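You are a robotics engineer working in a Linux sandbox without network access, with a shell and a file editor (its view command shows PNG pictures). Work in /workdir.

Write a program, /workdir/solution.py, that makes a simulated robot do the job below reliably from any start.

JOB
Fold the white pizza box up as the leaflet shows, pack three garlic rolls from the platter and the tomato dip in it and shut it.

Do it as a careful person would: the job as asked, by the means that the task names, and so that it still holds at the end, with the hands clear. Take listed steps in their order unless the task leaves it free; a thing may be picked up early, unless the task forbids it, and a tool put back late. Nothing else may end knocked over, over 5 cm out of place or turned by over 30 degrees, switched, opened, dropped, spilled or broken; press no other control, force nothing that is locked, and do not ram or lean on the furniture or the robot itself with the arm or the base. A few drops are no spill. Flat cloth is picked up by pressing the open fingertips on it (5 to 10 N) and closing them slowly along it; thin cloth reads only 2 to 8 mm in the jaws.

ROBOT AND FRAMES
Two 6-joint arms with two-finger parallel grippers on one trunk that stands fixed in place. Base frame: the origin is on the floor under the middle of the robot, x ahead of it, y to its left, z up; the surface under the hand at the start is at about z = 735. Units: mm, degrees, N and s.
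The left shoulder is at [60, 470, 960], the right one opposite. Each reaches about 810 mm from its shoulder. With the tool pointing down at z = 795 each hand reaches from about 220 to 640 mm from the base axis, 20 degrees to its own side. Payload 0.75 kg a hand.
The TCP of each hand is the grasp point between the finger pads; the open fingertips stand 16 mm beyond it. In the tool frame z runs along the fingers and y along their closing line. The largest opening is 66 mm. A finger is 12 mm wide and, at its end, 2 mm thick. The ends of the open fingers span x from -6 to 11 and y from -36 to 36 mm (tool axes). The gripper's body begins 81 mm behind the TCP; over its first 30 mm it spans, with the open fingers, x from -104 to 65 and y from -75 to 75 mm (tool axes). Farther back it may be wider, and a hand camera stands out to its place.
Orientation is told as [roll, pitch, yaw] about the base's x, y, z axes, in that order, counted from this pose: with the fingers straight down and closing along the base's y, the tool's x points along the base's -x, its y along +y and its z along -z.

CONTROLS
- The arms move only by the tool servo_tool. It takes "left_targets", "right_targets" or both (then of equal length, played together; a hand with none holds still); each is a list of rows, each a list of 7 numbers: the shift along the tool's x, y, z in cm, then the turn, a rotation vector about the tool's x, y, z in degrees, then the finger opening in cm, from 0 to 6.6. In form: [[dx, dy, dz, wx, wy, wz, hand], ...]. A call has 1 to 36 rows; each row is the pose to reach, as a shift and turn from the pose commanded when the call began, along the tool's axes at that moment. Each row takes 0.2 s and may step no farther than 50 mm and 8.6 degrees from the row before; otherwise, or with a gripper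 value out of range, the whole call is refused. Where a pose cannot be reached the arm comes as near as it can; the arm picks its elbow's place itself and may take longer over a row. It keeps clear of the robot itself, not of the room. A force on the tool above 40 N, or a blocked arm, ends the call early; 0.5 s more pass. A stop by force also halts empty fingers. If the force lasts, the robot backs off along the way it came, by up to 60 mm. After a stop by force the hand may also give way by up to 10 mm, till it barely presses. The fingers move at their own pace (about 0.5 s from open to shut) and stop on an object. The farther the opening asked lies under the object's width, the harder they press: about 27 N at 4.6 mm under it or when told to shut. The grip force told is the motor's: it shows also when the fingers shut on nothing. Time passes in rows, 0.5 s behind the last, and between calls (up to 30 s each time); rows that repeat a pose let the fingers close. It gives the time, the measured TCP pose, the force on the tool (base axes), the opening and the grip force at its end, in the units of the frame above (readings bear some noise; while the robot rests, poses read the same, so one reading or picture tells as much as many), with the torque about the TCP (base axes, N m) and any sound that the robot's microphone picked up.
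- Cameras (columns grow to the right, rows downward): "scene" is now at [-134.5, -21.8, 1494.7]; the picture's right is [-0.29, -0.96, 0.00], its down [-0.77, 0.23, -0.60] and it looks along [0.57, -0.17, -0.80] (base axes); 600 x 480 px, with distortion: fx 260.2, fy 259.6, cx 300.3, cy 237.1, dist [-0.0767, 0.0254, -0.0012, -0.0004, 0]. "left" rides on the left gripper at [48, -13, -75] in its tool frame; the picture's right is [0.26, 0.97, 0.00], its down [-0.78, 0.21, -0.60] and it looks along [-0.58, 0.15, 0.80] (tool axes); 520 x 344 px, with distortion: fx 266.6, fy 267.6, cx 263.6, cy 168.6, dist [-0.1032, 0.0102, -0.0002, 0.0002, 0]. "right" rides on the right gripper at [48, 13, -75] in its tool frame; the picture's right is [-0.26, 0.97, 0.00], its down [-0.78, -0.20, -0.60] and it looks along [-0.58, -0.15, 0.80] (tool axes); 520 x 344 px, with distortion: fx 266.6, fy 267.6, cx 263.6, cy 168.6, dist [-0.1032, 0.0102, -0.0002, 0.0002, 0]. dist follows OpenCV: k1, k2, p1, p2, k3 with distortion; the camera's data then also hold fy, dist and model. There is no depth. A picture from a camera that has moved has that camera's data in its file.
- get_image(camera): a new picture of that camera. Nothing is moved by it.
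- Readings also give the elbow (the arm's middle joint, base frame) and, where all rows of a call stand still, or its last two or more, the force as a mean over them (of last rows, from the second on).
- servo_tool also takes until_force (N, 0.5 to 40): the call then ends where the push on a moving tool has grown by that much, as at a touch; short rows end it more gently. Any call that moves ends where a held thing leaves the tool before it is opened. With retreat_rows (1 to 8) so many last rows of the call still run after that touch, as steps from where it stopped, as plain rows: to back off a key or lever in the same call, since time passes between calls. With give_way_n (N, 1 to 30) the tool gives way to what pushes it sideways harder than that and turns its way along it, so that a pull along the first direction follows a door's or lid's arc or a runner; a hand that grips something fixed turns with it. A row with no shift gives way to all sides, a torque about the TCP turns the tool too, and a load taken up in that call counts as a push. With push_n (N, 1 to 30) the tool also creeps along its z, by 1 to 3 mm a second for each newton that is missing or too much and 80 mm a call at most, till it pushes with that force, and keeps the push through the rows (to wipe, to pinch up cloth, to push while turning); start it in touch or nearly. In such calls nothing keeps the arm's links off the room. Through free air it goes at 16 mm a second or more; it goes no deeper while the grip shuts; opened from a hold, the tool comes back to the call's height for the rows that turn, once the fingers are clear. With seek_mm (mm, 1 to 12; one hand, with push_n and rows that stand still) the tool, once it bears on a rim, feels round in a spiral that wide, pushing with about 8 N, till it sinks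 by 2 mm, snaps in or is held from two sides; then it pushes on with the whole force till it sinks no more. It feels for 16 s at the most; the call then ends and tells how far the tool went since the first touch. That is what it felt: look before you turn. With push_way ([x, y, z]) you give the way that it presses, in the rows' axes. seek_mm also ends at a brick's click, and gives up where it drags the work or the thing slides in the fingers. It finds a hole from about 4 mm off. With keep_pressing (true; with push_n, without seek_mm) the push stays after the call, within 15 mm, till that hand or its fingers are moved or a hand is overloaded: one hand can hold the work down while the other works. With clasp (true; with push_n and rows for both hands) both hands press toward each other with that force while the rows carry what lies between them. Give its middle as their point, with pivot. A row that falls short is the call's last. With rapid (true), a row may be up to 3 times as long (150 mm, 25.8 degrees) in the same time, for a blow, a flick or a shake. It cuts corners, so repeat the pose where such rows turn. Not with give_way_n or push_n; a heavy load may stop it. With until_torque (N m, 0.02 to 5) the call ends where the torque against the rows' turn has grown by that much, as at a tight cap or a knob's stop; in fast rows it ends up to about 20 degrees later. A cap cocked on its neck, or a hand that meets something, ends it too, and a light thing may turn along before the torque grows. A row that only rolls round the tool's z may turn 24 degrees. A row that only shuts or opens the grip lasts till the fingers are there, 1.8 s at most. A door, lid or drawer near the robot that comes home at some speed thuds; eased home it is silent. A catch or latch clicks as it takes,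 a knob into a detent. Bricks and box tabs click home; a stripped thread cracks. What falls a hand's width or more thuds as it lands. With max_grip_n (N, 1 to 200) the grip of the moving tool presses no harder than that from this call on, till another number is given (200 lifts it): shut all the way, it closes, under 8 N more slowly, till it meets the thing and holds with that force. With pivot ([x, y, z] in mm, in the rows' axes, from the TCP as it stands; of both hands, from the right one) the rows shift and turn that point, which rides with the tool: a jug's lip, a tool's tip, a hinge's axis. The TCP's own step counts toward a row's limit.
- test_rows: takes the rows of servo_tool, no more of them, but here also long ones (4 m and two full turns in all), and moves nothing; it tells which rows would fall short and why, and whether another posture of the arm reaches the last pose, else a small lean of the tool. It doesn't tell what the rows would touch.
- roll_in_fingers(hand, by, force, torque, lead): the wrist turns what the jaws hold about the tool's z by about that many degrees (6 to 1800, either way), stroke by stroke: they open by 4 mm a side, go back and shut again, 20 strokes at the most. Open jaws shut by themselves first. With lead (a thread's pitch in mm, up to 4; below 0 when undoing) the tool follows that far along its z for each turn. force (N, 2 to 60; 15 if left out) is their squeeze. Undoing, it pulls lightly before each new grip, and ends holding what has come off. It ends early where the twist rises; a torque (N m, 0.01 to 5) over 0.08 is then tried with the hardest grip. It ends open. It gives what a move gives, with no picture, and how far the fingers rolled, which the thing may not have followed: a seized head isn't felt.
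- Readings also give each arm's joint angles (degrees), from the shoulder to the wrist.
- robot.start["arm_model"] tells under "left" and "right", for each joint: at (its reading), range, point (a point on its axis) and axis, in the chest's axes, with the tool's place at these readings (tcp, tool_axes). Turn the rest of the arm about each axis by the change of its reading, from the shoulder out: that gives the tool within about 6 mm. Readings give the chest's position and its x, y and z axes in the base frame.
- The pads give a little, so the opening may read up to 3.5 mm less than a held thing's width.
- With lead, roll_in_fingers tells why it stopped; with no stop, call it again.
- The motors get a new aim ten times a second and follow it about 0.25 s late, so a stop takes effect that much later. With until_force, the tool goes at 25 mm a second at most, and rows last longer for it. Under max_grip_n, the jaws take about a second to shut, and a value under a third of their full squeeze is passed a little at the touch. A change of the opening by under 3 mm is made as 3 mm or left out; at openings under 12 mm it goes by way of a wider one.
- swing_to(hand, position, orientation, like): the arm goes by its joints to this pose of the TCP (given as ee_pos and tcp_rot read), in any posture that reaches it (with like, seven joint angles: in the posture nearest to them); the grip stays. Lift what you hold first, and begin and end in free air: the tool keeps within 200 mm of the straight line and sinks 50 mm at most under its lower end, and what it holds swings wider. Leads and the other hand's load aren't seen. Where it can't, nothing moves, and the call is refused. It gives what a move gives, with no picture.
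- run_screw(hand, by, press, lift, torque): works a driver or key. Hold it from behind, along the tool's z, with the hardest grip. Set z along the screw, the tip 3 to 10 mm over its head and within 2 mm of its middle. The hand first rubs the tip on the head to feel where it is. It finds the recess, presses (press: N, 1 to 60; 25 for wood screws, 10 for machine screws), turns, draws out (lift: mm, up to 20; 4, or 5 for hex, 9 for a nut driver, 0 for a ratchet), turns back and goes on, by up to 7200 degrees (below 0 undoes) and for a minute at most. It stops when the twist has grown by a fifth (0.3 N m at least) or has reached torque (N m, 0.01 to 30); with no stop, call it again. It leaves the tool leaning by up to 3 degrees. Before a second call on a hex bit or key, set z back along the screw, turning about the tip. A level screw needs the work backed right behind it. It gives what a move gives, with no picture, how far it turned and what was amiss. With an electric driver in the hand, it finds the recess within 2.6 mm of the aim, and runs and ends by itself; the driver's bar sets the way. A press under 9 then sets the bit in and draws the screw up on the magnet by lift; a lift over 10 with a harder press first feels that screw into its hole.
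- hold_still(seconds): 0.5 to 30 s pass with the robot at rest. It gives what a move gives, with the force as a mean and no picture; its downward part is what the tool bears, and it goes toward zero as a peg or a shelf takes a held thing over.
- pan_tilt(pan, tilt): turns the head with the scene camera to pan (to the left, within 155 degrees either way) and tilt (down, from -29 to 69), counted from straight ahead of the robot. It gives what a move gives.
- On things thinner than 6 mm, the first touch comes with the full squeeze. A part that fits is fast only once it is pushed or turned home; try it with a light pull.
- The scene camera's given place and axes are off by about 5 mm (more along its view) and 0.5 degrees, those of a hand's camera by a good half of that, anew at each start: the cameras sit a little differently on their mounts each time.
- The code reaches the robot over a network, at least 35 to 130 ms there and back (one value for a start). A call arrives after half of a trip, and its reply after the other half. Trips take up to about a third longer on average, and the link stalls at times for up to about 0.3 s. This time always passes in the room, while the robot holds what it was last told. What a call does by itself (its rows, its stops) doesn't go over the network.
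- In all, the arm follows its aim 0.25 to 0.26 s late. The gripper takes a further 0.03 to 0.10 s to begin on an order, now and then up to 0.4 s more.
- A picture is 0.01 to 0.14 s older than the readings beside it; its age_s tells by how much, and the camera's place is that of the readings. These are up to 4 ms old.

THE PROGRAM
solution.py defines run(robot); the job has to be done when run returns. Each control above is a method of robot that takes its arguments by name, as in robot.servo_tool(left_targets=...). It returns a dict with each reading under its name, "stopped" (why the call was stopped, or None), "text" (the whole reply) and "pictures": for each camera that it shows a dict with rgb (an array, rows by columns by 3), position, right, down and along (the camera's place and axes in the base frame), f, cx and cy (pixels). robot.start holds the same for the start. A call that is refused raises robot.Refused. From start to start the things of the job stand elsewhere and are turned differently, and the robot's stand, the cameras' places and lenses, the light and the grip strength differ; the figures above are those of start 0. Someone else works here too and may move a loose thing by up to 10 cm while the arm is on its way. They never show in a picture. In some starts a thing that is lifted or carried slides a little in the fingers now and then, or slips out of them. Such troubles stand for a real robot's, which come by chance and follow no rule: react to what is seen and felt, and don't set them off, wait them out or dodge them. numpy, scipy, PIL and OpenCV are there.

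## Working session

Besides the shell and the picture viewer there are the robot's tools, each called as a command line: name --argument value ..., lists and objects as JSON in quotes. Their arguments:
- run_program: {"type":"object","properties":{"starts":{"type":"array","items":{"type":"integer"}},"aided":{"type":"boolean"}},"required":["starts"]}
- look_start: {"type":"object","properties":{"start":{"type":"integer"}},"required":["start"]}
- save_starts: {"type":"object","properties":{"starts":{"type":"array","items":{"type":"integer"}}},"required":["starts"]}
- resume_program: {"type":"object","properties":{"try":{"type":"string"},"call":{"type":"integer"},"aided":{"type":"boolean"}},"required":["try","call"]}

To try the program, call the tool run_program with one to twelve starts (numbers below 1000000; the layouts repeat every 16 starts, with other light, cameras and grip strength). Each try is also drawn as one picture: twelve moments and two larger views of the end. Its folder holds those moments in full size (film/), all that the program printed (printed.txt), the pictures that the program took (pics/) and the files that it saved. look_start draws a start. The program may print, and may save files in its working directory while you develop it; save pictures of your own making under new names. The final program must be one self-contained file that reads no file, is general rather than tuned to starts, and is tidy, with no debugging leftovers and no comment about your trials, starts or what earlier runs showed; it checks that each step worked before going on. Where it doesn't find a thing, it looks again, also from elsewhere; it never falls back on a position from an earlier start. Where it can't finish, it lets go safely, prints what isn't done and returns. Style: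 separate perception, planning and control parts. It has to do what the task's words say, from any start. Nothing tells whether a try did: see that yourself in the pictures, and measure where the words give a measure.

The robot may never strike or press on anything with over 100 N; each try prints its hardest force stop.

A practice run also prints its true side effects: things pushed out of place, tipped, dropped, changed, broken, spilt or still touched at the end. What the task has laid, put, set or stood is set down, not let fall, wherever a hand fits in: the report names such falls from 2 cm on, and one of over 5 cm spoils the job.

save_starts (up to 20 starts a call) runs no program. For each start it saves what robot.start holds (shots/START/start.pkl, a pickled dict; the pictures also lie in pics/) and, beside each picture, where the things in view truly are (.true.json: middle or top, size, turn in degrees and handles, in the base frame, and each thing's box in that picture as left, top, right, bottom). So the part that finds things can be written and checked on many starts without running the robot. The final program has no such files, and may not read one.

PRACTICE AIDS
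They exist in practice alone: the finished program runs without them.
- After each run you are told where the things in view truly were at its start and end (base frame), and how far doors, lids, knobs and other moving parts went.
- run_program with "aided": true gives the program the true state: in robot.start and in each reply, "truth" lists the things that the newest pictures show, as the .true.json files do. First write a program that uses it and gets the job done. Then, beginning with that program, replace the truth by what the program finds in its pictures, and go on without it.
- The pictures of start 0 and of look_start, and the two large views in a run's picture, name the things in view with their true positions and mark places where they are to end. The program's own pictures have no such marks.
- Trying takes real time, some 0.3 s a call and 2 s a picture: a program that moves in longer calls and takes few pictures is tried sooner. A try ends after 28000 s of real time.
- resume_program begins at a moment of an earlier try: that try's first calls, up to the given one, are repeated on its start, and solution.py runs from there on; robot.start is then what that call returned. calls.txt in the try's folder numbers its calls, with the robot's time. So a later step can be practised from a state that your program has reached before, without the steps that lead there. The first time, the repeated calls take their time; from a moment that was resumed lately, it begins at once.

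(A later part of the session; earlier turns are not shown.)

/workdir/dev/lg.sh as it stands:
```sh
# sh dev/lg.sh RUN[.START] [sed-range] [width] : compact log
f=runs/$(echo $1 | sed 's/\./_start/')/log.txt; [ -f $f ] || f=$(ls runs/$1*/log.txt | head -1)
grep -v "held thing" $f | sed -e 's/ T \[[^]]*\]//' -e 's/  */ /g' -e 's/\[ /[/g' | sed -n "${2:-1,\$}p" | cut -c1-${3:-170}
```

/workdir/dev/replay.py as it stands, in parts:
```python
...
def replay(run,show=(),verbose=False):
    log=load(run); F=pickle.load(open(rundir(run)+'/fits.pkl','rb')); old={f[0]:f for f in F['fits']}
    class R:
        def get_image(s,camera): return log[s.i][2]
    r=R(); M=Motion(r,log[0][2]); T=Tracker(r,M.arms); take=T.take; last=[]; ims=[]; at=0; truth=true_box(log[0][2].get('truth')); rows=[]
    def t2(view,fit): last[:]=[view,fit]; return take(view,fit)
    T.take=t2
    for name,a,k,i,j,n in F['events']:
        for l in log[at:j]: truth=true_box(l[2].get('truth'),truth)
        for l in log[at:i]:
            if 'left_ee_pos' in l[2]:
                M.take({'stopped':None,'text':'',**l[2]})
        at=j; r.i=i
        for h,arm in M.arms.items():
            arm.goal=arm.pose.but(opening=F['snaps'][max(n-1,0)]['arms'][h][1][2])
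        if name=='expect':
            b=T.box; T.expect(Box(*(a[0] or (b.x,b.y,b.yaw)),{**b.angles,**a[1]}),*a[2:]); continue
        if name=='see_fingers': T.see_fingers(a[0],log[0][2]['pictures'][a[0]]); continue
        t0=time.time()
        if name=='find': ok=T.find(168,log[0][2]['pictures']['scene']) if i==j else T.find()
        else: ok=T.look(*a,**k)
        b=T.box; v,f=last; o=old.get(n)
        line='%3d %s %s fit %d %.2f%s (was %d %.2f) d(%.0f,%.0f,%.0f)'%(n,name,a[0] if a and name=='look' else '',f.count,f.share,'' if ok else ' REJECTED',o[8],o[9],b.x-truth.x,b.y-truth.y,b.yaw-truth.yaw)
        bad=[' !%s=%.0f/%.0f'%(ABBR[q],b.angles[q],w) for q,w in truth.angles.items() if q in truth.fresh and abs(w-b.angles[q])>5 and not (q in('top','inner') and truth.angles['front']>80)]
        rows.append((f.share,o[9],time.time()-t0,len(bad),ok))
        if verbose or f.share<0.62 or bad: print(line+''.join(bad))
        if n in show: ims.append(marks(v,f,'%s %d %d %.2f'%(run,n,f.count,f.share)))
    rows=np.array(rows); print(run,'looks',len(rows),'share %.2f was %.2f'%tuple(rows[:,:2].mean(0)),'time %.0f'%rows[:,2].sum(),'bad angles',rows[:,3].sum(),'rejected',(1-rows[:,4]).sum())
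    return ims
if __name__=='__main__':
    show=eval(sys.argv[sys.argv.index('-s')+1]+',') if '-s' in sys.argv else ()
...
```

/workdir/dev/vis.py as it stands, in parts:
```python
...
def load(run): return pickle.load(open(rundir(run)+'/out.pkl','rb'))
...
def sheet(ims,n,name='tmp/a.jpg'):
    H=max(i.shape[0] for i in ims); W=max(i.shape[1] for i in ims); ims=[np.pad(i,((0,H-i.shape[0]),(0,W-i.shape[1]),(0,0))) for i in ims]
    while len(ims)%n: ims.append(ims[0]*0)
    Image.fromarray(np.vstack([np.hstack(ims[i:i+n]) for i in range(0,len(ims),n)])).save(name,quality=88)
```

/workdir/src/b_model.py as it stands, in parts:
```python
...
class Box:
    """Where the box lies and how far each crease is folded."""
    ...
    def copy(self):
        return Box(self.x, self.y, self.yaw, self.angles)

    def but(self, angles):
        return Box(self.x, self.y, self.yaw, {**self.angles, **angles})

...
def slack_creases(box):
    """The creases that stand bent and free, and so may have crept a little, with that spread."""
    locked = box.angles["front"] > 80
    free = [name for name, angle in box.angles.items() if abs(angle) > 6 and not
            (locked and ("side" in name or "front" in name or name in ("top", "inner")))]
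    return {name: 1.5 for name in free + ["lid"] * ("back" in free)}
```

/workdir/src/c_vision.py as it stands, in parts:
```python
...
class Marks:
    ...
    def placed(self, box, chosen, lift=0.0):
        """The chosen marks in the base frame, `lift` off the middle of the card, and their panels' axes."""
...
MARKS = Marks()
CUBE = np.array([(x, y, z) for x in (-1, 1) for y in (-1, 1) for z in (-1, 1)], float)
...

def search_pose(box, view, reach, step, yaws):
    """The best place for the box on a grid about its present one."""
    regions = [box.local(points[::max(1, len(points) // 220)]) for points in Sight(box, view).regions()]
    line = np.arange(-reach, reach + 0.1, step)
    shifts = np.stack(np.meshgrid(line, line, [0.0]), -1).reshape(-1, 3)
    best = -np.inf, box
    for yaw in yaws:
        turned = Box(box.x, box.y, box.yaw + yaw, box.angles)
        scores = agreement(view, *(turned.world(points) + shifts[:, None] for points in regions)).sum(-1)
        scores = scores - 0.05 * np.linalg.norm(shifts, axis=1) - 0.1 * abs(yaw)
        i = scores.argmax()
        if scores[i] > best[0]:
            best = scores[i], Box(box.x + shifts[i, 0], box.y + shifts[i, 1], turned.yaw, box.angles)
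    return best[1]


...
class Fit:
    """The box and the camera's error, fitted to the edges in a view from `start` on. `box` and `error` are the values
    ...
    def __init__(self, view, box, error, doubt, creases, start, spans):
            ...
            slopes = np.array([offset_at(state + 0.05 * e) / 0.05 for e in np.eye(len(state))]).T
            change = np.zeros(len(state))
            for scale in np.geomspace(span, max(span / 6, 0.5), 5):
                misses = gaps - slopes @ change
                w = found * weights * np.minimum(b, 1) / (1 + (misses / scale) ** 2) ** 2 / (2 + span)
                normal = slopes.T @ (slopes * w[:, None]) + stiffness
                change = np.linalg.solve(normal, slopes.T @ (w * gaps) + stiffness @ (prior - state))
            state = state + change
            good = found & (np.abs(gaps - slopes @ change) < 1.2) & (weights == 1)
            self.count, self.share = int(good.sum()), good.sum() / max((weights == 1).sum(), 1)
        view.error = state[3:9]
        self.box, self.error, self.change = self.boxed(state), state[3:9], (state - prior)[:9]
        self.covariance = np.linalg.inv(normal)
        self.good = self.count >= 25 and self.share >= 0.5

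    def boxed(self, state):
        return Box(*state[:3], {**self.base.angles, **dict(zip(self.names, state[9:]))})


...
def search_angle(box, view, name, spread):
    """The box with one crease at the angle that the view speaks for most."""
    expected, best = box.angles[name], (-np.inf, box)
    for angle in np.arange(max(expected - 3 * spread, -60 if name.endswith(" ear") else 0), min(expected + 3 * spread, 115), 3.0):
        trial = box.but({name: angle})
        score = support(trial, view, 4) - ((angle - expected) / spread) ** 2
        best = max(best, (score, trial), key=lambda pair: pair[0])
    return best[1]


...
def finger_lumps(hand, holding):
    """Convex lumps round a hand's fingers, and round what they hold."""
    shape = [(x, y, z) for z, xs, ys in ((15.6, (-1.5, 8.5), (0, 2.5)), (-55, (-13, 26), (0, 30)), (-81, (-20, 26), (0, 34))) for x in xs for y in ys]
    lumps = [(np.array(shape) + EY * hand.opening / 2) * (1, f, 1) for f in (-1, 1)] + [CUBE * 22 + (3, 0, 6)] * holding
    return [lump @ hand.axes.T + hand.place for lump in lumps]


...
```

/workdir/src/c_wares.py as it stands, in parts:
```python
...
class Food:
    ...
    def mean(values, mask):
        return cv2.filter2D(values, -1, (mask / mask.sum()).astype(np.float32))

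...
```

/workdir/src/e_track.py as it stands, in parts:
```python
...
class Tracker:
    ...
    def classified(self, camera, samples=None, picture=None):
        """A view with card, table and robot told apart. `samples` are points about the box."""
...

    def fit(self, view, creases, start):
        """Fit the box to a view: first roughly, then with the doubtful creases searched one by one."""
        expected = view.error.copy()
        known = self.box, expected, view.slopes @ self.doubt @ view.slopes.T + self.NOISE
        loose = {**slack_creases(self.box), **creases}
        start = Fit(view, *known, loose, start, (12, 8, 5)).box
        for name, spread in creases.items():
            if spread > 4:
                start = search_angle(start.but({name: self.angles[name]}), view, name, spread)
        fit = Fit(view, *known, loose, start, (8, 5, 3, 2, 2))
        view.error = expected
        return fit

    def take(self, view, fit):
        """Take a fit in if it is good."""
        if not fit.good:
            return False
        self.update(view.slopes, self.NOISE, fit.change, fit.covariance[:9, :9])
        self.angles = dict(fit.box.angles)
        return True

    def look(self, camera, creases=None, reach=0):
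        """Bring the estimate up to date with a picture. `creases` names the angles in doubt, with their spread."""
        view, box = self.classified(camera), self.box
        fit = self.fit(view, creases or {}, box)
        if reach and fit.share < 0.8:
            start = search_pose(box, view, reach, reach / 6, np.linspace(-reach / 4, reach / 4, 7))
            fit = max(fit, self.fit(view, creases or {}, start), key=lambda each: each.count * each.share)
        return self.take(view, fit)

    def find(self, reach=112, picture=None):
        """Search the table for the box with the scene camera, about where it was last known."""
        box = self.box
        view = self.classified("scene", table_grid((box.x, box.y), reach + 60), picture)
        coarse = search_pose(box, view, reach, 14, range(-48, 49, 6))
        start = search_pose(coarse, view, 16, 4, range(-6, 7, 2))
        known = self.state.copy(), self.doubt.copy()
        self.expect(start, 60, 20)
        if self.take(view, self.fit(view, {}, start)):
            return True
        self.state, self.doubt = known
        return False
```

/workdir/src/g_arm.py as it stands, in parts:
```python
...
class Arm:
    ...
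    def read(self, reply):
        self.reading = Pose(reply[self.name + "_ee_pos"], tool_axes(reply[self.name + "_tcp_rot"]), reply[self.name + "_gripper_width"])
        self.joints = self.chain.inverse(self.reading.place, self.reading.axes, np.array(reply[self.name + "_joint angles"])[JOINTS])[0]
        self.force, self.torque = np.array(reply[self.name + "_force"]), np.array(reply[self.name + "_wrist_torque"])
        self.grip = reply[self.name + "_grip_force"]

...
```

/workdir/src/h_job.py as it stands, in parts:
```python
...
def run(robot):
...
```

View /workdir/tmp/a.jpg

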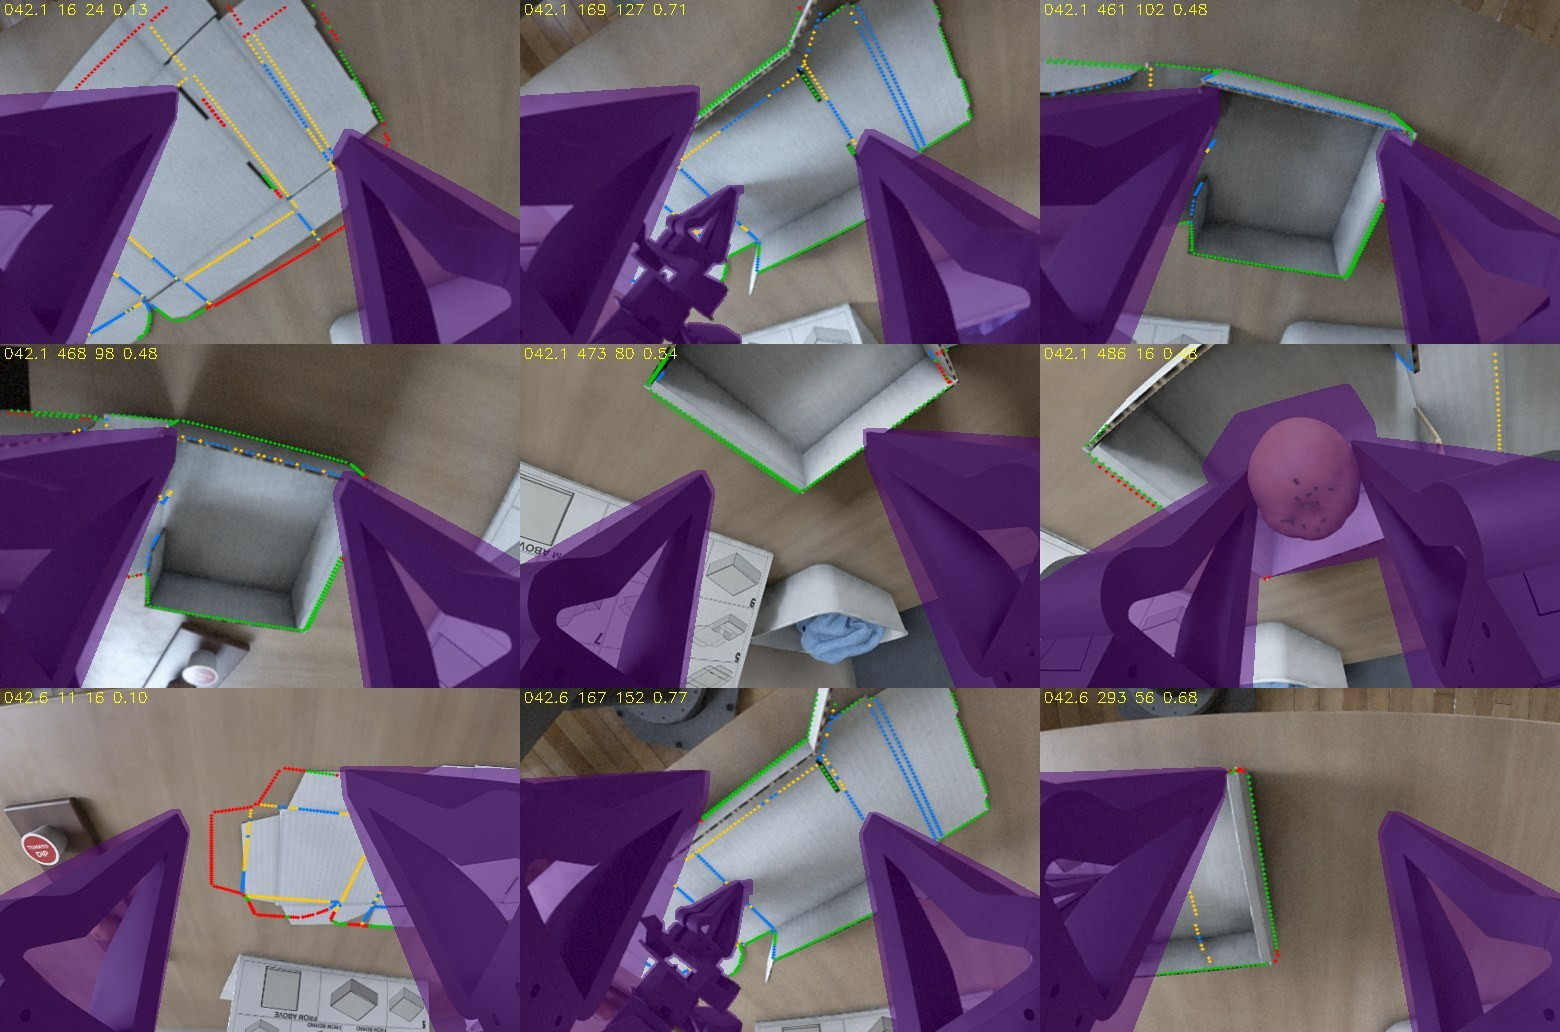

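```bash
cd /workdir && for s in 1 6 10; do echo "== $s"; sh dev/lg.sh 042.$s | grep -E "^##|STOP|SHORT|SOUND| set |dwell|dragged.*g 4" | sed -e 's/tip \[[^]]*\] //' -e 's/fit [0-9]* //' -e 's/ [0-9]*s / /' | cut -c1-115; done
```

```text
== 1
## 0 find the blank n=0 t=0
## 1 slide it within reach n=9 t=14
 19 dragged F [9 -2 13] g 40/0 | (394,159,17) 
 26 dragged F [9 -3 12] g 41/0 | (395,162,15) 
 33 dragged F [10 0 12] g 40/0 | (396,165,14) 
## 2 fold the sides up n=45 t=84
 STOP 55 ['pressing:1299', 'lift:1305'] row 5 (left hand): the force on the tool passed its limit at 40 N (th
 59 set 0.82 d(-4,2,0) | (402,168,11) Sn=8
 69 set 0.85 d(-4,2,1) | (406,169,11) Sn=31
 77 set 0.76 d(-3,2,1) | (404,170,11) Sn=38
 90 set 0.66 d(-3,1,0) | (400,170,12) Sf=7 Sn=38
100 set 0.69 d(-2,1,1) | (391,171,12) Sf=28 Sn=38
108 set 0.64 d(-3,1,1) | (390,171,12) Sf=32 Sn=38
116 set 0.58 d(-4,1,1) | (388,171,12) Sf=39 Sn=38
124 set 0.68 d(-3,1,1) | (385,171,12) Sf=42 Sn=38
138 dwell F [10 -6 22] g 31/5 | (384,170,13) Sf=161 Eff=-79 Sn=38
 SHORT 143 ['settle:1126', 'press_over:1356', 'stand_up:1385'] left n: row 2 (row 2: the arm would meet the robot's
150 dwell F [-3 6 23] g 31/0 | (383,169,12) Sf=92 Eff=-42 Sn=38
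 SHORT 163 ['settle:1126', 'press_over:1356', 'stand_up:1385'] left n: row 2 (row 2: the arm would meet the robot's
166 dwell F [-5 0 8] g 31/2 | (383,169,12) Sf=92 Eff=-42 Sn=155
## 3 fold the ears in n=171 t=314
183 set 0.61 d(-5,2,1) !Sn=112 !Efn=-38 | (382,171,12) Sf=92 Eff=-42 Ebf=-42 Sn=86 Efn=-29 Ebn~-29
194 set 0.56 d(-5,2,1) !I=14 !Sn=112 !Efn=-38 | (381,172,12) I=6 Sf=92 Eff=-42 Ebf=-42 Sn=86 Efn=-29 Ebn~-29
## 4 fold the front wall and lock the inner wall n=242 t=481
 SOUND 290 heard: click, click
## 5 crease the wings and the flap n=295 t=559
315 set 0.86 d(-5,2,0) | (395,307,0) 
326 set 0.83 d(-5,2,1) | (401,305,0) Wn=14
336 set 0.92 d(-5,1,0) | (409,306,1) Wn=33
350 set 0.83 d(0,2,0) | (391,312,1) Wf=8 Wn=33
360 set 0.76 d(-0,3,-1) | (382,315,2) Wf=29 Wn=33
375 dwell F [1 1 15] g 30/0 | (381,315,2) Wf=172 Wn=33
387 dwell F [-3 2 9] g 29/1 | (382,315,2) P=2 Wf=100 Wn=172
405 set 0.90 d(-6,2,1) | (381,322,1) P=14 Wf=100 Wn=101
415 set 0.40 REJECTED d(-5,-8,1) | (380,332,1) P=32 Wf=100 Wn=101
429 set 0.47 REJECTED d(-5,-1,0) | (381,334,1) P=47 Wf=100 Wn=101
## 6 raise the back wall and the lid n=433 t=810
## 7 pack the rolls and the dip n=459 t=873
## 8 shut the lid n=551 t=1021
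== 6
## 0 find the blank n=0 t=0
## 1 slide it within reach n=19 t=22
 43 dragged F [-3 4 15] g 40/0 | (408,200,3) 
## 2 fold the sides up n=55 t=92
 66 set 0.38 REJECTED d(4,-7,-1) | (402,198,3) 
 82 set 0.55 d(-3,-6,-0) | (407,198,3) Sn=10
 92 set 0.21 REJECTED d(-4,-6,-0) | (408,198,3) Sn=31
105 set 0.16 REJECTED d(-0,-7,0) | (406,199,3) Sn=37
122 set 0.62 d(-1,-8,-1) | (401,199,4) Sf=9 Sn=36
132 set 0.58 d(-1,-7,-0) | (395,199,4) Sf=29 Sn=36
140 set 0.57 d(-1,-7,-0) | (391,199,4) Sf=38 Sn=36
154 dwell F [9 -2 28] g 31/4 | (390,199,5) Sf=162 Eff=-79 Sn=36
164 dwell F [-7 0 24] g 30/3 | (390,199,5) Sf=92 Eff=-42 Sn=162
## 3 fold the ears in n=169 t=298
180 set 0.71 d(0,-8,-1) !Sn=104 | (391,197,5) Sf=92 Eff=-42 Ebf=-42 Sn=93 Efn=-42 Ebn=-42
191 set 0.85 d(-0,-8,-1) !Sn=104 | (390,197,5) I=11 Sf=92 Eff=-42 Ebf=-42 Sn=93 Efn=-42 Ebn=-42
## 4 fold the front wall and lock the inner wall n=239 t=463
 SOUND 306 heard: click, click
## 5 crease the wings and the flap n=312 t=575
332 set 0.94 d(-0,-6,-0) | (390,321,0) 
343 set 0.86 d(-1,-6,-1) | (395,320,1) Wn=10
353 set 0.94 d(-0,-6,-0) | (398,319,0) Wn=33
367 set 0.77 d(4,-7,-1) | (395,321,0) Wf=13 Wn=33
377 set 0.79 d(4,-6,-2) | (385,325,0) Wf=31 Wn=33
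391 dwell F [2 0 12] g 31/1 | (384,325,0) Wf=172 Wn=33
403 dwell F [-4 2 11] g 30/1 | (384,325,0) Wf=99 Wn=172
423 set 0.87 d(3,-10,-1) | (385,338,-1) P=10 Wf=99 Wn=101
433 set 0.82 d(2,-10,-0) | (386,349,-3) P=31 Wf=99 Wn=101
442 set 0.65 d(3,-11,-0) | (385,357,-3) P=50 Wf=99 Wn=101
## 6 raise the back wall and the lid n=443 t=818
## 7 pack the rolls and the dip n=469 t=883
== 10
## 0 find the blank n=0 t=0
## 1 slide it within reach n=9 t=14
 12 dragged F [-15 5 27] g 41/1 | (375,159,21) 
 12 dragged F [8 -4 14] g 41/1 | (375,159,21) 
 19 dragged F [-14 1 24] g 41/2 | (385,166,16) 
 33 dragged F [-13 1 27] g 41/4 | (391,171,13) 
 40 dragged F [-13 4 26] g 42/3 | (393,172,12) 
 40 dragged F [6 -3 13] g 41/1 | (393,172,12) 
## 2 fold the sides up n=45 t=81
 STOP 56 ['<genexpr>:1118', 'insist:1118'] row 2 (left hand): the force on the tool passed its limit at 46 N (th
 60 set 0.83 d(-2,1,-0) | (394,172,12) Sn=9
 70 set 0.88 d(-3,1,0) | (400,173,12) Sn=31
 82 set 0.89 d(-3,1,-0) | (403,174,12) Sn=62
 96 set 0.74 d(-2,-0,-0) | (394,173,13) Sf=13 Sn=62
106 set 0.85 d(-1,0,0) | (386,173,13) Sf=32 Sn=61
114 set 0.78 d(-1,-0,0) | (385,173,13) Sf=34 Sn=61
122 set 0.72 d(-2,-1,0) | (382,173,13) Sf=40 Sn=61
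135 dwell F [8 -2 21] g 32/5 | (379,170,14) Sf=161 Eff=-79 Sn=61
143 dwell F [-3 -1 9] g 31/1 | (379,170,13) Sf=91 Eff=-41 Sn=154
## 3 fold the ears in n=148 t=266
161 set 0.80 d(1,-1,-1) !Sn=104 !Ebn=-42 | (378,170,14) I=9 Sf=91 Eff=-41 Ebf=-41 Sn=86 Efn~-27 Ebn=-27
## 4 fold the front wall and lock the inner wall n=209 t=412
 SOUND 274 heard: click, click
## 5 crease the wings and the flap n=279 t=520
301 set 0.92 d(-2,1,-0) | (390,310,0) Wn=12
311 set 0.80 d(-1,1,-0) | (394,310,1) Wn=33
325 set 0.92 d(2,1,-0) | (387,312,0) Wf=15 Wn=33
335 set 0.91 d(2,1,-1) | (376,318,0) Wf=32 Wn=33
349 dwell F [2 1 13] g 31/1 | (375,318,0) Wf=172 Wn=33
361 dwell F [-6 5 17] g 31/2 | (375,318,0) Wf=99 Wn=172
379 set 0.89 d(0,-2,-0) | (375,329,-1) P=14 Wf=99 Wn=101
389 set 0.87 d(-0,-2,0) | (375,344,-2) P=32 Wf=99 Wn=101
398 set 0.74 d(0,-2,-0) | (374,349,-2) P=50 Wf=99 Wn=101
## 6 raise the back wall and the lid n=399 t=740
## 7 pack the rolls and the dip n=425 t=804
## 8 shut the lid n=516 t=946
```

```bash
cd /workdir && sh dev/lg.sh 042.1 | sed -n '/^## 1/,/^## 2/p' | cut -c1-110; sh dev/lg.sh 042.6 | sed -n '/^## 1/,/^## 2/p' | grep -v "g 4[0-9]/[0-9] | .*xx" | grep -v dragged | cut -c1-110;  sh dev/lg.sh 042.1 | sed -n '/^ *4[6-9] /,/^ *12[0-9].*set/p' | cut -c1-120 | head -70
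```

```text
## 1 slide it within reach n=9 t=14
 12 23s dragged tip [10 46 4] F [-9 -7 25] g 39/0 | (391,152,22) 
 12 23s dragged tip [-22 -200 6] F [8 -6 13] g 39/0 | (391,152,22) 
 16 29s inspect fit 160 0.84 d(-4,6,-0) | (392,156,21) 
 19 37s dragged tip [2 41 4] F [-9 -1 20] g 39/0 | (394,159,17) 
 19 37s dragged tip [-13 -206 7] F [9 -2 13] g 40/0 | (394,159,17) 
 23 43s inspect fit 165 0.81 d(-3,5,-0) | (394,160,17) 
 26 50s dragged tip [-2 38 4] F [-11 -2 28] g 39/0 | (395,162,15) 
 26 50s dragged tip [-7 -207 6] F [9 -3 12] g 41/0 | (395,162,15) 
 30 56s inspect fit 172 0.83 d(-3,5,-0) | (396,164,15) 
 33 64s dragged tip [-4 39 4] F [-7 -4 20] g 39/0 | (396,165,14) 
 33 64s dragged tip [-5 -210 7] F [10 0 12] g 40/0 | (396,165,14) 
 37 70s inspect fit 172 0.81 d(-4,6,-0) | (396,165,14) 
 40 76s dragged tip [-1 38 4] F [-12 1 25] g 38/0 | (396,166,12) 
 40 76s dragged tip [-4 -211 7] F [9 -1 12] g 39/0 | (396,166,12) 
 44 82s inspect fit 191 0.84 d(-3,5,-0) | (397,167,12) 
## 2 fold the sides up n=45 t=84
## 1 slide it within reach n=19 t=22
 26 38s inspect fit 175 0.77 d(1,-7,-1) | (415,216,1) 
 33 51s inspect fit 182 0.80 d(1,-6,0) | (408,202,2) 
 40 64s inspect fit 176 0.77 d(0,-7,-1) | (408,200,3) 
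 47 78s inspect fit 190 0.84 d(1,-5,-0) | (407,198,3) 
 54 91s inspect fit 180 0.80 d(1,-6,-0) | (407,197,3) 
## 2 fold the sides up n=55 t=92
 47 86s hover near side fit 142 0.91 d(-4,4,0) | (397,167,12) 
 50 91s down tip [-78 6 3] F [2 -5 27] g 66/0 | (397,167,12) 
 51 92s squeeze tip [-78 5 3] F [-2 -5 24] g 60/7 | (393,167,12) 
 53 96s lean 12 p28 tip [-78 5 3] F [-3 -1 28] g 59/14 | (393,167,12) Sn=16
 54 99s lean 20 p27 tip [-79 6 3] F [-5 -1 29] g 58/16 | (394,167,12) Sn=25
 STOP 55 ['pressing:1299', 'lift:1305'] row 5 (left hand): the force on the tool passed its limit at 40 N (th
 56 101s lean 28 p20 tip [-83 5 4] F [0 -1 1] g 54/0 | (395,166,12) Sn=8
 59 106s set fit 131 0.82 d(-4,2,0) | (402,168,11) Sn=8
 62 111s down tip [-76 2 3] F [0 -3 31] g 66/0 | (402,169,11) Sn=8
 63 112s squeeze tip [-76 3 3] F [-3 -2 27] g 62/12 | (400,168,11) Sn=8
 64 115s lean 18 p25 tip [-76 3 4] F [-2 -1 24] g 60/12 | (400,168,11) Sn=32
 65 117s lean 36 p26 tip [-84 3 4] F [-7 -1 26] g 50/8 | (400,168,11) Sn=49
 66 119s lean 54 p22 tip [-85 3 4] F [-9 4 32] g 49/13 | (400,168,11) Sn=66
 69 124s set fit 120 0.85 d(-4,2,1) | (406,169,11) Sn=31
 72 129s down tip [-74 3 3] F [0 -3 23] g 66/0 | (406,169,11) Sn=31
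 73 131s squeeze tip [-75 2 3] F [4 -5 22] g 46/7 | (404,170,11) Sn=45
 74 133s lean 18 p31 tip [-75 3 3] F [2 -3 21] g 32/2 | (403,170,11) Sn=79
 77 137s set fit 115 0.76 d(-3,2,1) | (404,170,11) Sn=38
 80 143s hover far side fit 80 0.62 d(-3,1,1) | (404,170,11) Sn=38
 83 147s down tip [69 3 2] F [6 -4 26] g 66/0 | (404,170,11) Sn=38
 84 149s squeeze tip [70 4 2] F [8 -7 25] g 60/10 | (404,170,11) Sn=38
 86 152s lean 12 p22 tip [69 4 3] F [8 -7 28] g 60/14 | (404,170,11) Sf=17 Sn=38
 87 155s lean 20 p26 tip [73 4 3] F [2 -4 22] g 44/0 | (403,170,11) Sf=7 Sn=38
 90 159s set fit 86 0.66 d(-3,1,0) | (400,170,12) Sf=7 Sn=38
 93 164s down tip [69 3 2] F [3 -3 28] g 65/0 | (400,170,12) Sf=7 Sn=38
 94 166s squeeze tip [69 3 2] F [7 -5 26] g 60/12 | (401,171,12) Sf=7 Sn=38
 95 168s lean 18 p23 tip [69 3 3] F [7 -5 26] g 58/12 | (400,171,12) Sf=31 Sn=38
 96 170s lean 36 p27 tip [76 4 4] F [7 -6 20] g 50/6 | (398,170,12) Sf=47 Sn=38
 97 172s lean 54 p29 tip [76 5 3] F [6 -3 24] g 49/13 | (396,170,12) Sf=64 Sn=38
100 177s set fit 82 0.69 d(-2,1,1) | (391,171,12) Sf=28 Sn=38
103 183s down tip [66 3 2] F [3 -2 24] g 65/0 | (391,171,12) Sf=28 Sn=38
104 184s squeeze tip [67 3 2] F [1 -2 28] g 53/8 | (391,171,12) Sf=33 Sn=38
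105 186s lean 18 p21 tip [66 3 3] F [-1 -1 30] g 40/0 | (391,171,12) Sf=69 Sn=38
108 190s set fit 75 0.64 d(-3,1,1) | (390,171,12) Sf=32 Sn=38
111 196s down tip [65 4 2] F [5 -4 28] g 65/0 | (390,171,12) Sf=32 Sn=38
112 197s squeeze tip [65 4 2] F [0 -2 32] g 45/5 | (390,171,12) Sf=48 Sn=38
113 199s lean 18 p19 tip [65 4 3] F [-2 -2 28] g 31/0 | (390,171,12) Sf=82 Sn=38
116 203s set fit 69 0.58 d(-4,1,1) | (388,171,12) Sf=39 Sn=38
119 209s down tip [64 2 2] F [3 -3 26] g 65/0 | (388,171,12) Sf=39 Sn=38
120 211s squeeze tip [64 2 2] F [-2 3 35] g 43/6 | (388,171,12) Sf=50 Sn=38
121 212s lean 18 p18 tip [64 2 3] F [-3 0 27] g 30/1 | (388,171,12) Sf=84 Sn=38
124 217s set fit 81 0.68 d(-3,1,1) | (385,171,12) Sf=42 Sn=38
```

```bash
cd /workdir && grep -h "SHORT" runs/042_start1/log.txt | head -1; python3 - <<'E'
import pickle
log=pickle.load(open('runs/042_start1/out.pkl','rb'))
print([l for l in log[143][2]['text'].split('\n') if 'reach' in l])
E
sh dev/lg.sh 042.6 | sed -n '/^## 4/,/^## 5/p' | sed -e 's/ [0-9]*s / /' -e 's/ Sf.*Eff.[0-9]* Sn.[0-9]* Efn.[0-9]*//' | cut -c1-120; sh dev/lg.sh 042.10 | sed -n '/^## 8/,$p' | sed -e 's/ [0-9]*s / /' | cut -c1-130
```

```text
   SHORT 143 ['settle:1126', 'press_over:1356', 'stand_up:1385'] left  n: row 2 (row 2: the arm would meet the robot's body; short by 12.0 mm and 1.0 degree
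["left hand out of reach, approached as far as the arm can: row 2 (row 2: the arm would meet the robot's body; short by 12.0 mm and 1.0 degrees)"]
## 4 fold the front wall and lock the inner wall n=239 t=463
241 inspect fit 97 0.83 d(-1,-8,-1) | (392,199,5) I=11
244 hold tip [-3 -57 1] F [10 12 25] g 0/25 | (392,199,5) I=11
249 scoop fit 106 0.88 d(-0,-6,-1) | (392,198,5) I=11
250 scoop tip [4 150 50] F [2 1 -4] g 66/1 | (391,198,5) F=7 T=4 I=17
251 scoop tip [4 140 70] F [3 2 -3] g 66/0 | (391,198,5) F=15 T=8 I=22
252 scoop tip [4 127 83] F [2 3 -2] g 66/0 | (391,198,5) F=25 T=9 I=25
253 scoop tip [4 109 96] F [2 4 -2] g 66/0 | (391,198,5) F=40 T=9 I=25
254 scoop tip [5 89 105] F [-1 2 -3] g 66/0 | (391,197,5) F=56 T=8 I=22
255 scoop tip [6 65 110] F [-1 2 -2] g 66/0 | (391,197,5) F=72 T=7 I=21
256 scoop tip [6 45 108] F [-1 2 -2] g 66/1 | (391,197,5) F=85 T=7 I=21
257 scoop tip [5 34 100] F [-2 3 5] g 66/0 | (391,197,5) F=90 T=11 I=26
258 scoop tip [5 25 93] F [-3 2 7] g 66/0 | (391,197,5) F=90 T=26 I=33
259 scoop tip [5 19 81] F [-2 1 5] g 65/0 | (391,197,5) F=90 T=51 I=33
260 scoop tip [5 20 67] F [-3 1 5] g 66/0 | (391,197,5) F=88 T=83 I=30
261 scoop tip [6 20 60] F [-4 1 6] g 66/0 | (391,197,5) F=88 T=97 I=30
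265 inspect fit 108 0.68 d(-1,-7,-0) | (391,197,4) F=49 T=48 I=15
268 roll tip [1 122 67] F [-1 1 2] g 59/0 | (391,197,4) F=49 T=48 I=15
269 roll tip [0 96 64] F [-2 2 1] g 59/0 | (391,197,4) F=61 T=56 I=16
270 roll tip [0 78 57] F [-2 1 2] g 59/0 | (391,197,4) F=70 T=63 I=17
271 roll tip [2 62 54] F [-2 3 -2] g 49/0 | (391,197,4) F=80 T=69 I=20
272 roll tip [3 55 47] F [-2 2 2] g 49/0 | (391,197,4) F=86 T=78 I=21
273 roll tip [3 52 40] F [-3 2 2] g 49/0 | (391,197,4) F=90 T=86 I=23
274 roll tip [4 53 34] F [-3 1 2] g 46/0 | (391,197,4) F=90 T=94 I=25
275 roll tip [6 55 27] F [0 -1 4] g 43/1 | (391,196,4) F=90 T=98 I=30
276 roll tip [5 59 20] F [1 -2 5] g 36/1 | (391,196,4) F=90 T=98 I=44
277 roll tip [5 60 16] F [1 -1 4] g 33/2 | (391,196,4) F=90 T=98 I=49
278 roll tip [5 62 12] F [-2 1 4] g 29/2 | (391,196,4) F=90 T=98 I=57
281 shut tip [4 63 12] F [1 -1 2] g 26/0 | (391,196,4) F=89 T=91 I=68
282 shut tip [4 65 12] F [2 -2 0] g 22/12 | (391,196,4) F=89 T=88 I=76
283 shut tip [4 69 13] F [3 0 -3] g 13/14 | (391,196,4) F=90 T=71 I=104
284 shut tip [4 71 13] F [4 -1 -5] g 8/33 | (391,196,4) F=90 T=70 I=110
285 shut tip [4 70 13] F [3 -2 -4] g 8/33 | (391,197,4) F=90 T=70 I=110
286 rock tip [3 70 13] F [5 -4 -7] g 9/33 | (391,197,4) F=90 T=68 I=112
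287 rock tip [3 68 14] F [4 -5 -5] g 13/33 | (391,197,4) F=90 T=64 I=111
288 rock tip [4 67 15] F [6 -5 -8] g 17/33 | (390,197,4) F=89 T=60 I=110
289 rock tip [4 71 14] F [-5 6 5] g 8/33 | (390,197,4) F=90 T=76 I=104
293 inspect fit 36 0.61 d(-1,-7,-1) !T=52 !I=41 | (390,197,4) F=90 T=76 I=103
297 roll tip [-1 53 45] F [0 0 1] g 59/0 | (390,197,4) F=90 T=78 I=102
298 roll tip [-1 52 38] F [-2 2 0] g 50/0 | (390,197,4) F=90 T=78 I=101
299 roll tip [-1 53 32] F [-2 2 1] g 47/0 | (390,197,4) F=90 T=78 I=101
300 roll tip [0 55 24] F [-3 2 2] g 43/0 | (390,197,4) F=90 T=79 I=100
301 roll tip [-1 57 17] F [-2 2 1] g 37/0 | (390,197,4) F=90 T=79 I=100
302 roll tip [0 59 11] F [1 -1 2] g 33/0 | (390,197,4) F=90 T=79 I=100
303 roll tip [-1 61 7] F [-2 2 1] g 30/0 | (390,197,4) F=90 T=79 I=100
304 shut tip [0 63 8] F [-2 2 0] g 26/0 | (390,197,4) F=90 T=79 I=100
305 shut tip [0 67 7] F [2 -2 -2] g 19/0 | (390,197,4) F=90 T=79 I=100
 SOUND 306 heard: click, click
306 shut tip [2 70 9] F [3 0 -2] g 11/0 | (390,197,4) F=90 T=80 I=99
307 shut tip [2 71 9] F [3 -1 0] g 8/33 | (390,197,4) F=90 T=81 I=100
308 shut tip [2 71 9] F [5 -2 0] g 8/33 | (390,197,4) F=90 T=81 I=100
## 5 crease the wings and the flap n=312 t=575
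## 8 shut the lid n=516 t=946
518 inspect fit 109 0.56 d(-0,2,0) !T=88 !I=92 | (429,-19,-90) B=34 P~44 Wf~99 Wn=100
521 pinch tip [-80 11 21] F [2 1 4] g 2/23 | (430,-14,-89) B=34 P~44 Wf~99 Wn=100
522 carried tip [-81 13 22] F [-2 2 13] g 2/23 | (386,198,0) B=33 P~44 Wf~99 Wn=100
525 inspect fit 143 0.69 d(0,0,-1) !T=88 !I=92 | (386,198,0) B=33 P~44 Wf~99 Wn=100
528 hold tip [0 68 56] F [-2 1 25] g 0/18 | (386,198,0) B=33 P~44 Wf~99 Wn~100
529 behind tip [-5 -242 87] F [-2 -1 2] g 0/18 | (387,198,0) B~33 P=44 Wf=99 Wn=100
530 over tip [-1 -19 105] F [-3 -5 2] g 0/18 | (387,198,0) B=90 L=52 P=44 Wf=99 Wn=100
532 low tip [-2 -28 87] F [1 0 3] g 0/18 | (386,199,0) B=90 L=61 P=44 Wf=99 Wn=100
535 astride tip [0 54 106] F [2 -3 0] g 66/0 | (387,199,0) B=90 L=66 P=44 Wf=99 Wn=100
537 stop tip [-2 -83 41] F [-2 -4 2] g 0/18 | (386,199,0) B=90 L=66 P=44 Wf=99 Wn=100
538 flap tip [1 40 92] F [1 2 2] g 41/1 | (387,200,0) B=88 L=70 P=113 Wf=99 Wn~100
539 tuck tip [2 42 81] F [1 2 2] g 41/2 | (386,200,0) B=88 L=76 P=115 Wf=99 Wn~100
540 tuck tip [1 43 68] F [1 3 1] g 41/1 | (385,200,0) B=87 L=82 P=116 Wf=99 Wn~100
541 open tip [0 52 77] F [-3 0 1] g 58/1 | (387,203,0) B=87 L=81 P=93 Wf=99 Wn~100
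542 press tip [0 49 62] F [1 0 2] g 51/0 | (387,205,0) B=88 L=90 P=89 Wf=99 Wn~100
543 press tip [-1 50 56] F [-2 2 16] g 51/0 | (387,205,0) B=88 L=93 P=87 Wf=99 Wn~100
548 inspect fit 96 0.44 REJECTED d(-1,-7,-1) !T=88 !I=92 | (387,205,0) B~88 L=93 P=87 Wf~99 Wn=100
550 inspect fit 91 0.51 d(-3,-4,0) !T=88 !I=92 | (387,205,0) B~88 L=93 P=87 Wf=99 Wn=100
551 DONE tip [-40 130 184] F [0 0 -2] g 66/0 | (387,205,0) F=90 T=95 I=85 B~88 L=93 P=87 Sf=90 Eff=90 Ebf~90 Wf~99 Sn=90 Efn~90 Eb
```

```bash
cd /workdir && python3 - <<'E'
s=open('src/c_vision.py').read()
s=s.replace('''            good = found & (np.abs(gaps - slopes @ change) < 1.2) & (weights == 1)
''','''            distances = np.linalg.norm(MARKS.placed(self.boxed(state), chosen, lift)[0] - view.place, axis=1)
            good = found & (np.abs(gaps - slopes @ change) < np.maximum(2.2 * view.focal[0] / distances, 1.2)) & (weights == 1)
''')
s=s.replace('''        return Box(*state[:3], {**self.base.angles, **dict(zip(self.names, state[9:]))})''','''        return Box(*state[:3], {**self.base.angles, **dict(zip(self.names, state[9:]))})''')
s=s.replace('''        self.box, self.error, self.change = self.boxed(state), state[3:9], (state - prior)[:9]''','''        state[9:] = [np.clip(angle, *resting_range(name)) for name, angle in zip(self.names, state[9:])]
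        self.box, self.error, self.change = self.boxed(state), state[3:9], (state - prior)[:9]''')
s=s.replace('''    expected, best = box.angles[name], (-np.inf, box)
    for angle in np.arange(max(expected - 3 * spread, -60 if name.endswith(" ear") else 0), min(expected + 3 * spread, 115), 3.0):''','''    expected, (least, most), best = box.angles[name], resting_range(name), (-np.inf, box)
    for angle in np.arange(max(expected - 3 * spread, least), min(expected + 3 * spread, most), 3.0):''')
s=s.replace("[CUBE * 22 + (3, 0, 6)] * holding","[np.r_[CUBE * (16, 16, 13), np.eye(3) * (25, 25, 17), np.eye(3) * (-25, -25, -17)] + (3, 0, 4)] * holding")
s=s.replace('''def search_pose(box, view, reach, step, yaws):''','''def search_pose(box, view, reach, step, yaws):''')
open('src/c_vision.py','w').write(s)
s=open('src/b_model.py').read()
s+='''

def resting_range(name):
    """The angles between which a crease can come to rest."""
    return -60 if name.endswith(" ear") else -2, 97 if "side" in name or "ear" in name.split() else 106
'''
open('src/b_model.py','w').write(s)
s=open('src/e_track.py').read()
a=s.index("    def fit(self, view, creases, start):"); b=s.index("    def take(")
s=s[:a]+'''    def fit(self, view, box, creases, start):
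        """Fit the box as expected to a view: first roughly, then with the doubtful creases searched one by one."""
        expected = view.error.copy()
        known = box, expected, view.slopes @ self.doubt @ view.slopes.T + self.NOISE, {**slack_creases(box), **creases}
        start = Fit(view, *known, start, (12, 8, 5)).box
        for name, spread in creases.items():
            if spread > 4:
                start = search_angle(start.but({name: box.angles[name]}), view, name, spread)
        fit = Fit(view, *known, start, (8, 5, 3, 3))
        view.error = expected
        return fit

'''+s[b:]
a=s.index("    def look("); b=s.index("    def find(")
s=s[:a]+'''    def look(self, camera, creases=None, reach=0, otherwise=None):
        """Bring the estimate up to date with a picture. `creases` names the angles in doubt, with their spread;
        `otherwise` gives the angles of another way that things may have gone."""
        view, fits = self.classified(camera), []
        for box in [self.box] + [self.box.but(otherwise)] * bool(otherwise) if otherwise else [self.box]:
            fits.append(self.fit(view, box, creases or {}, box))
            if reach and fits[-1].share < 0.8:
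                start = search_pose(box, view, reach, max(reach / 8, 4), np.arange(-(reach // 9), reach // 9 + 1) * 3)
                fits.append(self.fit(view, box, creases or {}, start))
        return self.take(view, max(fits, key=lambda fit: fit.count * fit.share ** 2))

'''.replace("[self.box] + [self.box.but(otherwise)] * bool(otherwise) if otherwise else [self.box]","(self.box, self.box.but(otherwise)) if otherwise else (self.box,)")+s[b:]
s=s.replace("self.take(view, self.fit(view, {}, start))","self.take(view, self.fit(view, self.box, {}, start))")
open('src/e_track.py','w').write(s)
s=open('dev/replay.py').read()
s=s.replace("        else: ok=T.look(*a,**k)\n","""        else:
            if n<20 and run.startswith('042'): a,k=a[:2],dict(reach=48)
            ok=T.look(*a,**k)
""")
open('dev/replay.py','w').write(s)
E
export OMP_NUM_THREADS=1 OPENBLAS_NUM_THREADS=1; sed -i 's/f.share<0.62 or bad/f.share<0.7 or bad/' dev/replay.py; python3 dev/replay.py 042.1 > tmp/r1.txt 2>&1 & python3 dev/replay.py 042.6 > tmp/r6.txt 2>&1; wait;  python3 dev/replay.py 042.10 > tmp/r10.txt; cat tmp/r1.txt tmp/r6.txt tmp/r10.txt
```

```text
153 look left fit 140 0.86 (was 147 0.89) d(-4,3,1) !Efn=-42/0 !Ebn=-42/0
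157 look left fit 185 0.90 (was 176 0.81) d(-4,3,1) !Efn=-42/0 !Ebn=-42/0
161 look left fit 138 0.90 (was 134 0.87) d(-4,4,1) !Efn=-42/0 !Ebn=-42/0
169 look left fit 145 0.94 (was 123 0.72) d(-4,3,0) !Efn=-39/-29 !Ebn=-42/-29
173 look left fit 52 0.84 (was 43 0.73) d(-3,3,1) !Efn=-39/-29
183 look left fit 54 0.82 (was 38 0.61) d(-3,2,1) !Efn=-39/-29
194 look left fit 57 0.84 (was 30 0.56) d(-3,2,1) !Efn=-39/-29
200 look left fit 183 0.80 (was 115 0.60) d(-5,2,1) !Efn=-39/-29 !Ebn=-42/-29
211 look left fit 165 0.74 (was 101 0.55) d(-5,2,1) !Efn=-39/-29 !Ebn=-42/-29
221 look left fit 172 0.77 (was 93 0.59) d(-5,2,1) !Efn=-39/-29
268 look left fit 107 0.82 (was 60 0.49) d(-4,3,1) !I=16/10
304 look left fit 130 0.68 (was 116 0.59) d(-5,0,0)
363 look left fit 125 0.69 (was 102 0.67) d(-3,3,0)
367 look left fit 121 0.70 (was 96 0.66) d(-3,3,0)
390 look left fit 117 0.67 (was 80 0.54) d(-3,2,0)
405 look left fit 40 0.80 (was 46 0.90) d(-8,0,1) !P=20/14
415 look left fit 36 0.71 (was 16 0.40) d(-9,-1,0) !P=37/32
435 look left fit 157 0.67 (was 124 0.58) d(-4,2,0)
442 look left fit 149 0.67 (was 105 0.58) d(-4,0,0)
459 look left fit 139 0.69 (was 91 0.48) d(-4,4,-0)
468 look left fit 139 0.68 (was 34 0.33) d(-1,4,0)
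470 look left fit 145 0.66 (was 48 0.47) d(1,4,-0)
505 look right fit 42 0.65 (was 43 0.40) d(-0,6,1)
553 look left fit 140 0.67 (was 36 0.33) d(-0,5,0)
555 look left fit 144 0.65 (was 43 0.41) d(3,4,-1)
561 look left fit 177 0.64 (was 33 0.24) d(1,4,0)
042.1 looks 80 share 0.82 was 0.66 time 74 bad angles 19.0 rejected 0.0
 11 look right fit 19 0.12 REJECTED (was 21 0.12) d(4,-5,-0)
 14 look right fit 18 0.12 REJECTED (was 23 0.13) d(4,-5,-0)
406 look left fit 106 0.68 (was 67 0.32) d(3,-4,-1)
469 look left fit 145 0.69 (was 91 0.52) d(2,-2,-0)
521 look right fit 36 0.58 (was 26 0.25) d(2,-2,0)
531 look left fit 138 0.70 (was 28 0.21) d(1,-3,-0)
533 look left fit 137 0.66 (was 47 0.42) d(4,-2,-1)
535 find  fit 218 0.93 (was 159 0.62) d(2,-4,-1) !P=44/50
537 look left fit 141 0.67 (was 39 0.29) d(2,-2,-1)
042.6 looks 85 share 0.83 was 0.59 time 78 bad angles 1.0 rejected 2.0
146 look left fit 123 0.91 (was 161 0.77) d(-2,0,0) !Efn=-42/-27 !Ebn=-42/-27
150 look left fit 56 0.90 (was 53 0.75) d(1,-1,0) !Ebn=-42/-27
161 look left fit 54 0.83 (was 56 0.80) d(1,-2,-1) !Ebn=-42/-27
167 look left fit 189 0.89 (was 145 0.72) d(-1,-2,-1) !Efn=-42/-27 !Ebn=-42/-27
178 look left fit 186 0.75 (was 151 0.64) d(-1,-2,-1) !Efn=-42/-27 !Ebn=-42/-27
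188 look left fit 196 0.79 (was 164 0.66) d(-1,-2,-1) !Efn=-42/-27
262 look left fit 72 0.83 (was 63 0.70) d(0,-3,-0) !F=80/90
437 look right fit 93 0.66 (was 69 0.50) d(-1,1,-0)
450 look right fit 47 0.64 (was 44 0.48) d(-1,1,-0)
456 look right fit 92 0.64 (was 60 0.45) d(-1,1,-0)
469 look right fit 41 0.64 (was 36 0.33) d(-1,1,-0)
475 look right fit 94 0.65 (was 64 0.47) d(-2,1,0)
488 look right fit 27 0.69 (was 25 0.36) d(-2,1,0)
494 look right fit 92 0.64 (was 64 0.48) d(-1,1,0)
514 look right fit 92 0.65 (was 61 0.46) d(-1,1,0)
518 look left fit 145 0.68 (was 109 0.56) d(-1,1,0)
548 look left fit 101 0.67 (was 96 0.44) d(-3,-5,-0) !Ebn=84/90
042.10 looks 72 share 0.85 was 0.75 time 63 bad angles 11.0 rejected 0.0
```

```bash
cd /workdir && export OMP_NUM_THREADS=1; cat > tmp/d4.py <<'E'
exec(open('dev/replay.py').read().split("if __name__")[0])
_sp=search_pose
def search_pose(box,view,*a):
    s=_sp(box,view,*a); print('  search',np.round([box.x,box.y,box.yaw]),'->',np.round([s.x,s.y,s.yaw])); return s
_F=Fit
class Fit(_F):
    def __init__(s,view,*a):
        e=view.error.copy(); _F.__init__(s,view,*a); print('     fit',np.round([s.box.x,s.box.y,s.box.yaw]),s.error.round(1),s.count,round(s.share,2))
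import builtins
F=pickle.load(open('runs/042_start6/fits.pkl','rb')); ev=[e for e in F['events'] if e[5]<=14]
_l=pickle.load
def l2(f):
    x=_l(f)
    if isinstance(x,dict): x['events']=ev
    return x
pickle.load=l2
sheet(replay('042.6',(11,14),True),2)
E
python3 tmp/d4.py | tail -16
```

```text
  search [471. 308.  -1.] -> [501. 302. -10.]
     fit [469. 307.  -1.] [ 5.   1.2 -0.7 -0.1  0.2  0.1] 22 0.14
     fit [470. 307.  -1.] [ 4.2 -0.4  1.1 -0.6 -0.2  0.6] 19 0.12
 11 look right fit 19 0.12 REJECTED (was 21 0.12) d(4,-5,-0)
  search [471. 308.  -1.] -> [471. 308.  -1.]
  search [471. 308.  -1.] -> [467. 308.  -1.]
     fit [471. 308.  -1.] [-0.7  0.5  1.   0.3  0.2  0.1] 310 0.98
     fit [471. 308.  -1.] [-0.7  0.5  0.8  0.2  0.2  0.1] 308 0.97
 12 find  fit 308 0.97 (was 289 0.90) d(4,-5,-0)
     fit [468. 305.  -1.] [ 5.6  4.5 -4.7  1.   1.2 -1.6] 20 0.13
     fit [469. 306.  -1.] [ 4.6  1.7 -1.2 -0.   0.3 -0.3] 18 0.12
  search [471. 308.  -1.] -> [489. 302.  -7.]
     fit [468. 305.  -1.] [ 5.   3.2 -2.7  0.5  0.7 -1. ] 19 0.12
     fit [469. 306.  -1.] [ 4.   1.3 -0.3 -0.   0.2 -0.1] 15 0.1
 14 look right fit 18 0.12 REJECTED (was 23 0.13) d(4,-5,-0)
042.6 looks 8 share 0.73 was 0.48 time 3 bad angles 0.0 rejected 2.0
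```

```bash
cd /workdir && export OMP_NUM_THREADS=1; cat >> tmp/d4.py <<'E'
ims=[]
_m=marks
def marks(v,f,t,s=1):
    sm=cv2.GaussianBlur(v.balanced,(0,0),0.8); C=(sm[...,0]-sm[...,2])/(sm.mean(2)+0.05)
    ims.extend([_m(v,f,t),cv2.applyColorMap(np.uint8(np.clip((C+0.2)/0.8,0,1)*255),cv2.COLORMAP_TURBO)[...,::-1],np.repeat(np.uint8((v.card+3)*60)[...,None],3,2)]); return ims[-1]
replay('042.6',(11,14)); sheet(ims,3)
E
python3 tmp/d4.py >/dev/null
```

```text
(no output)
```

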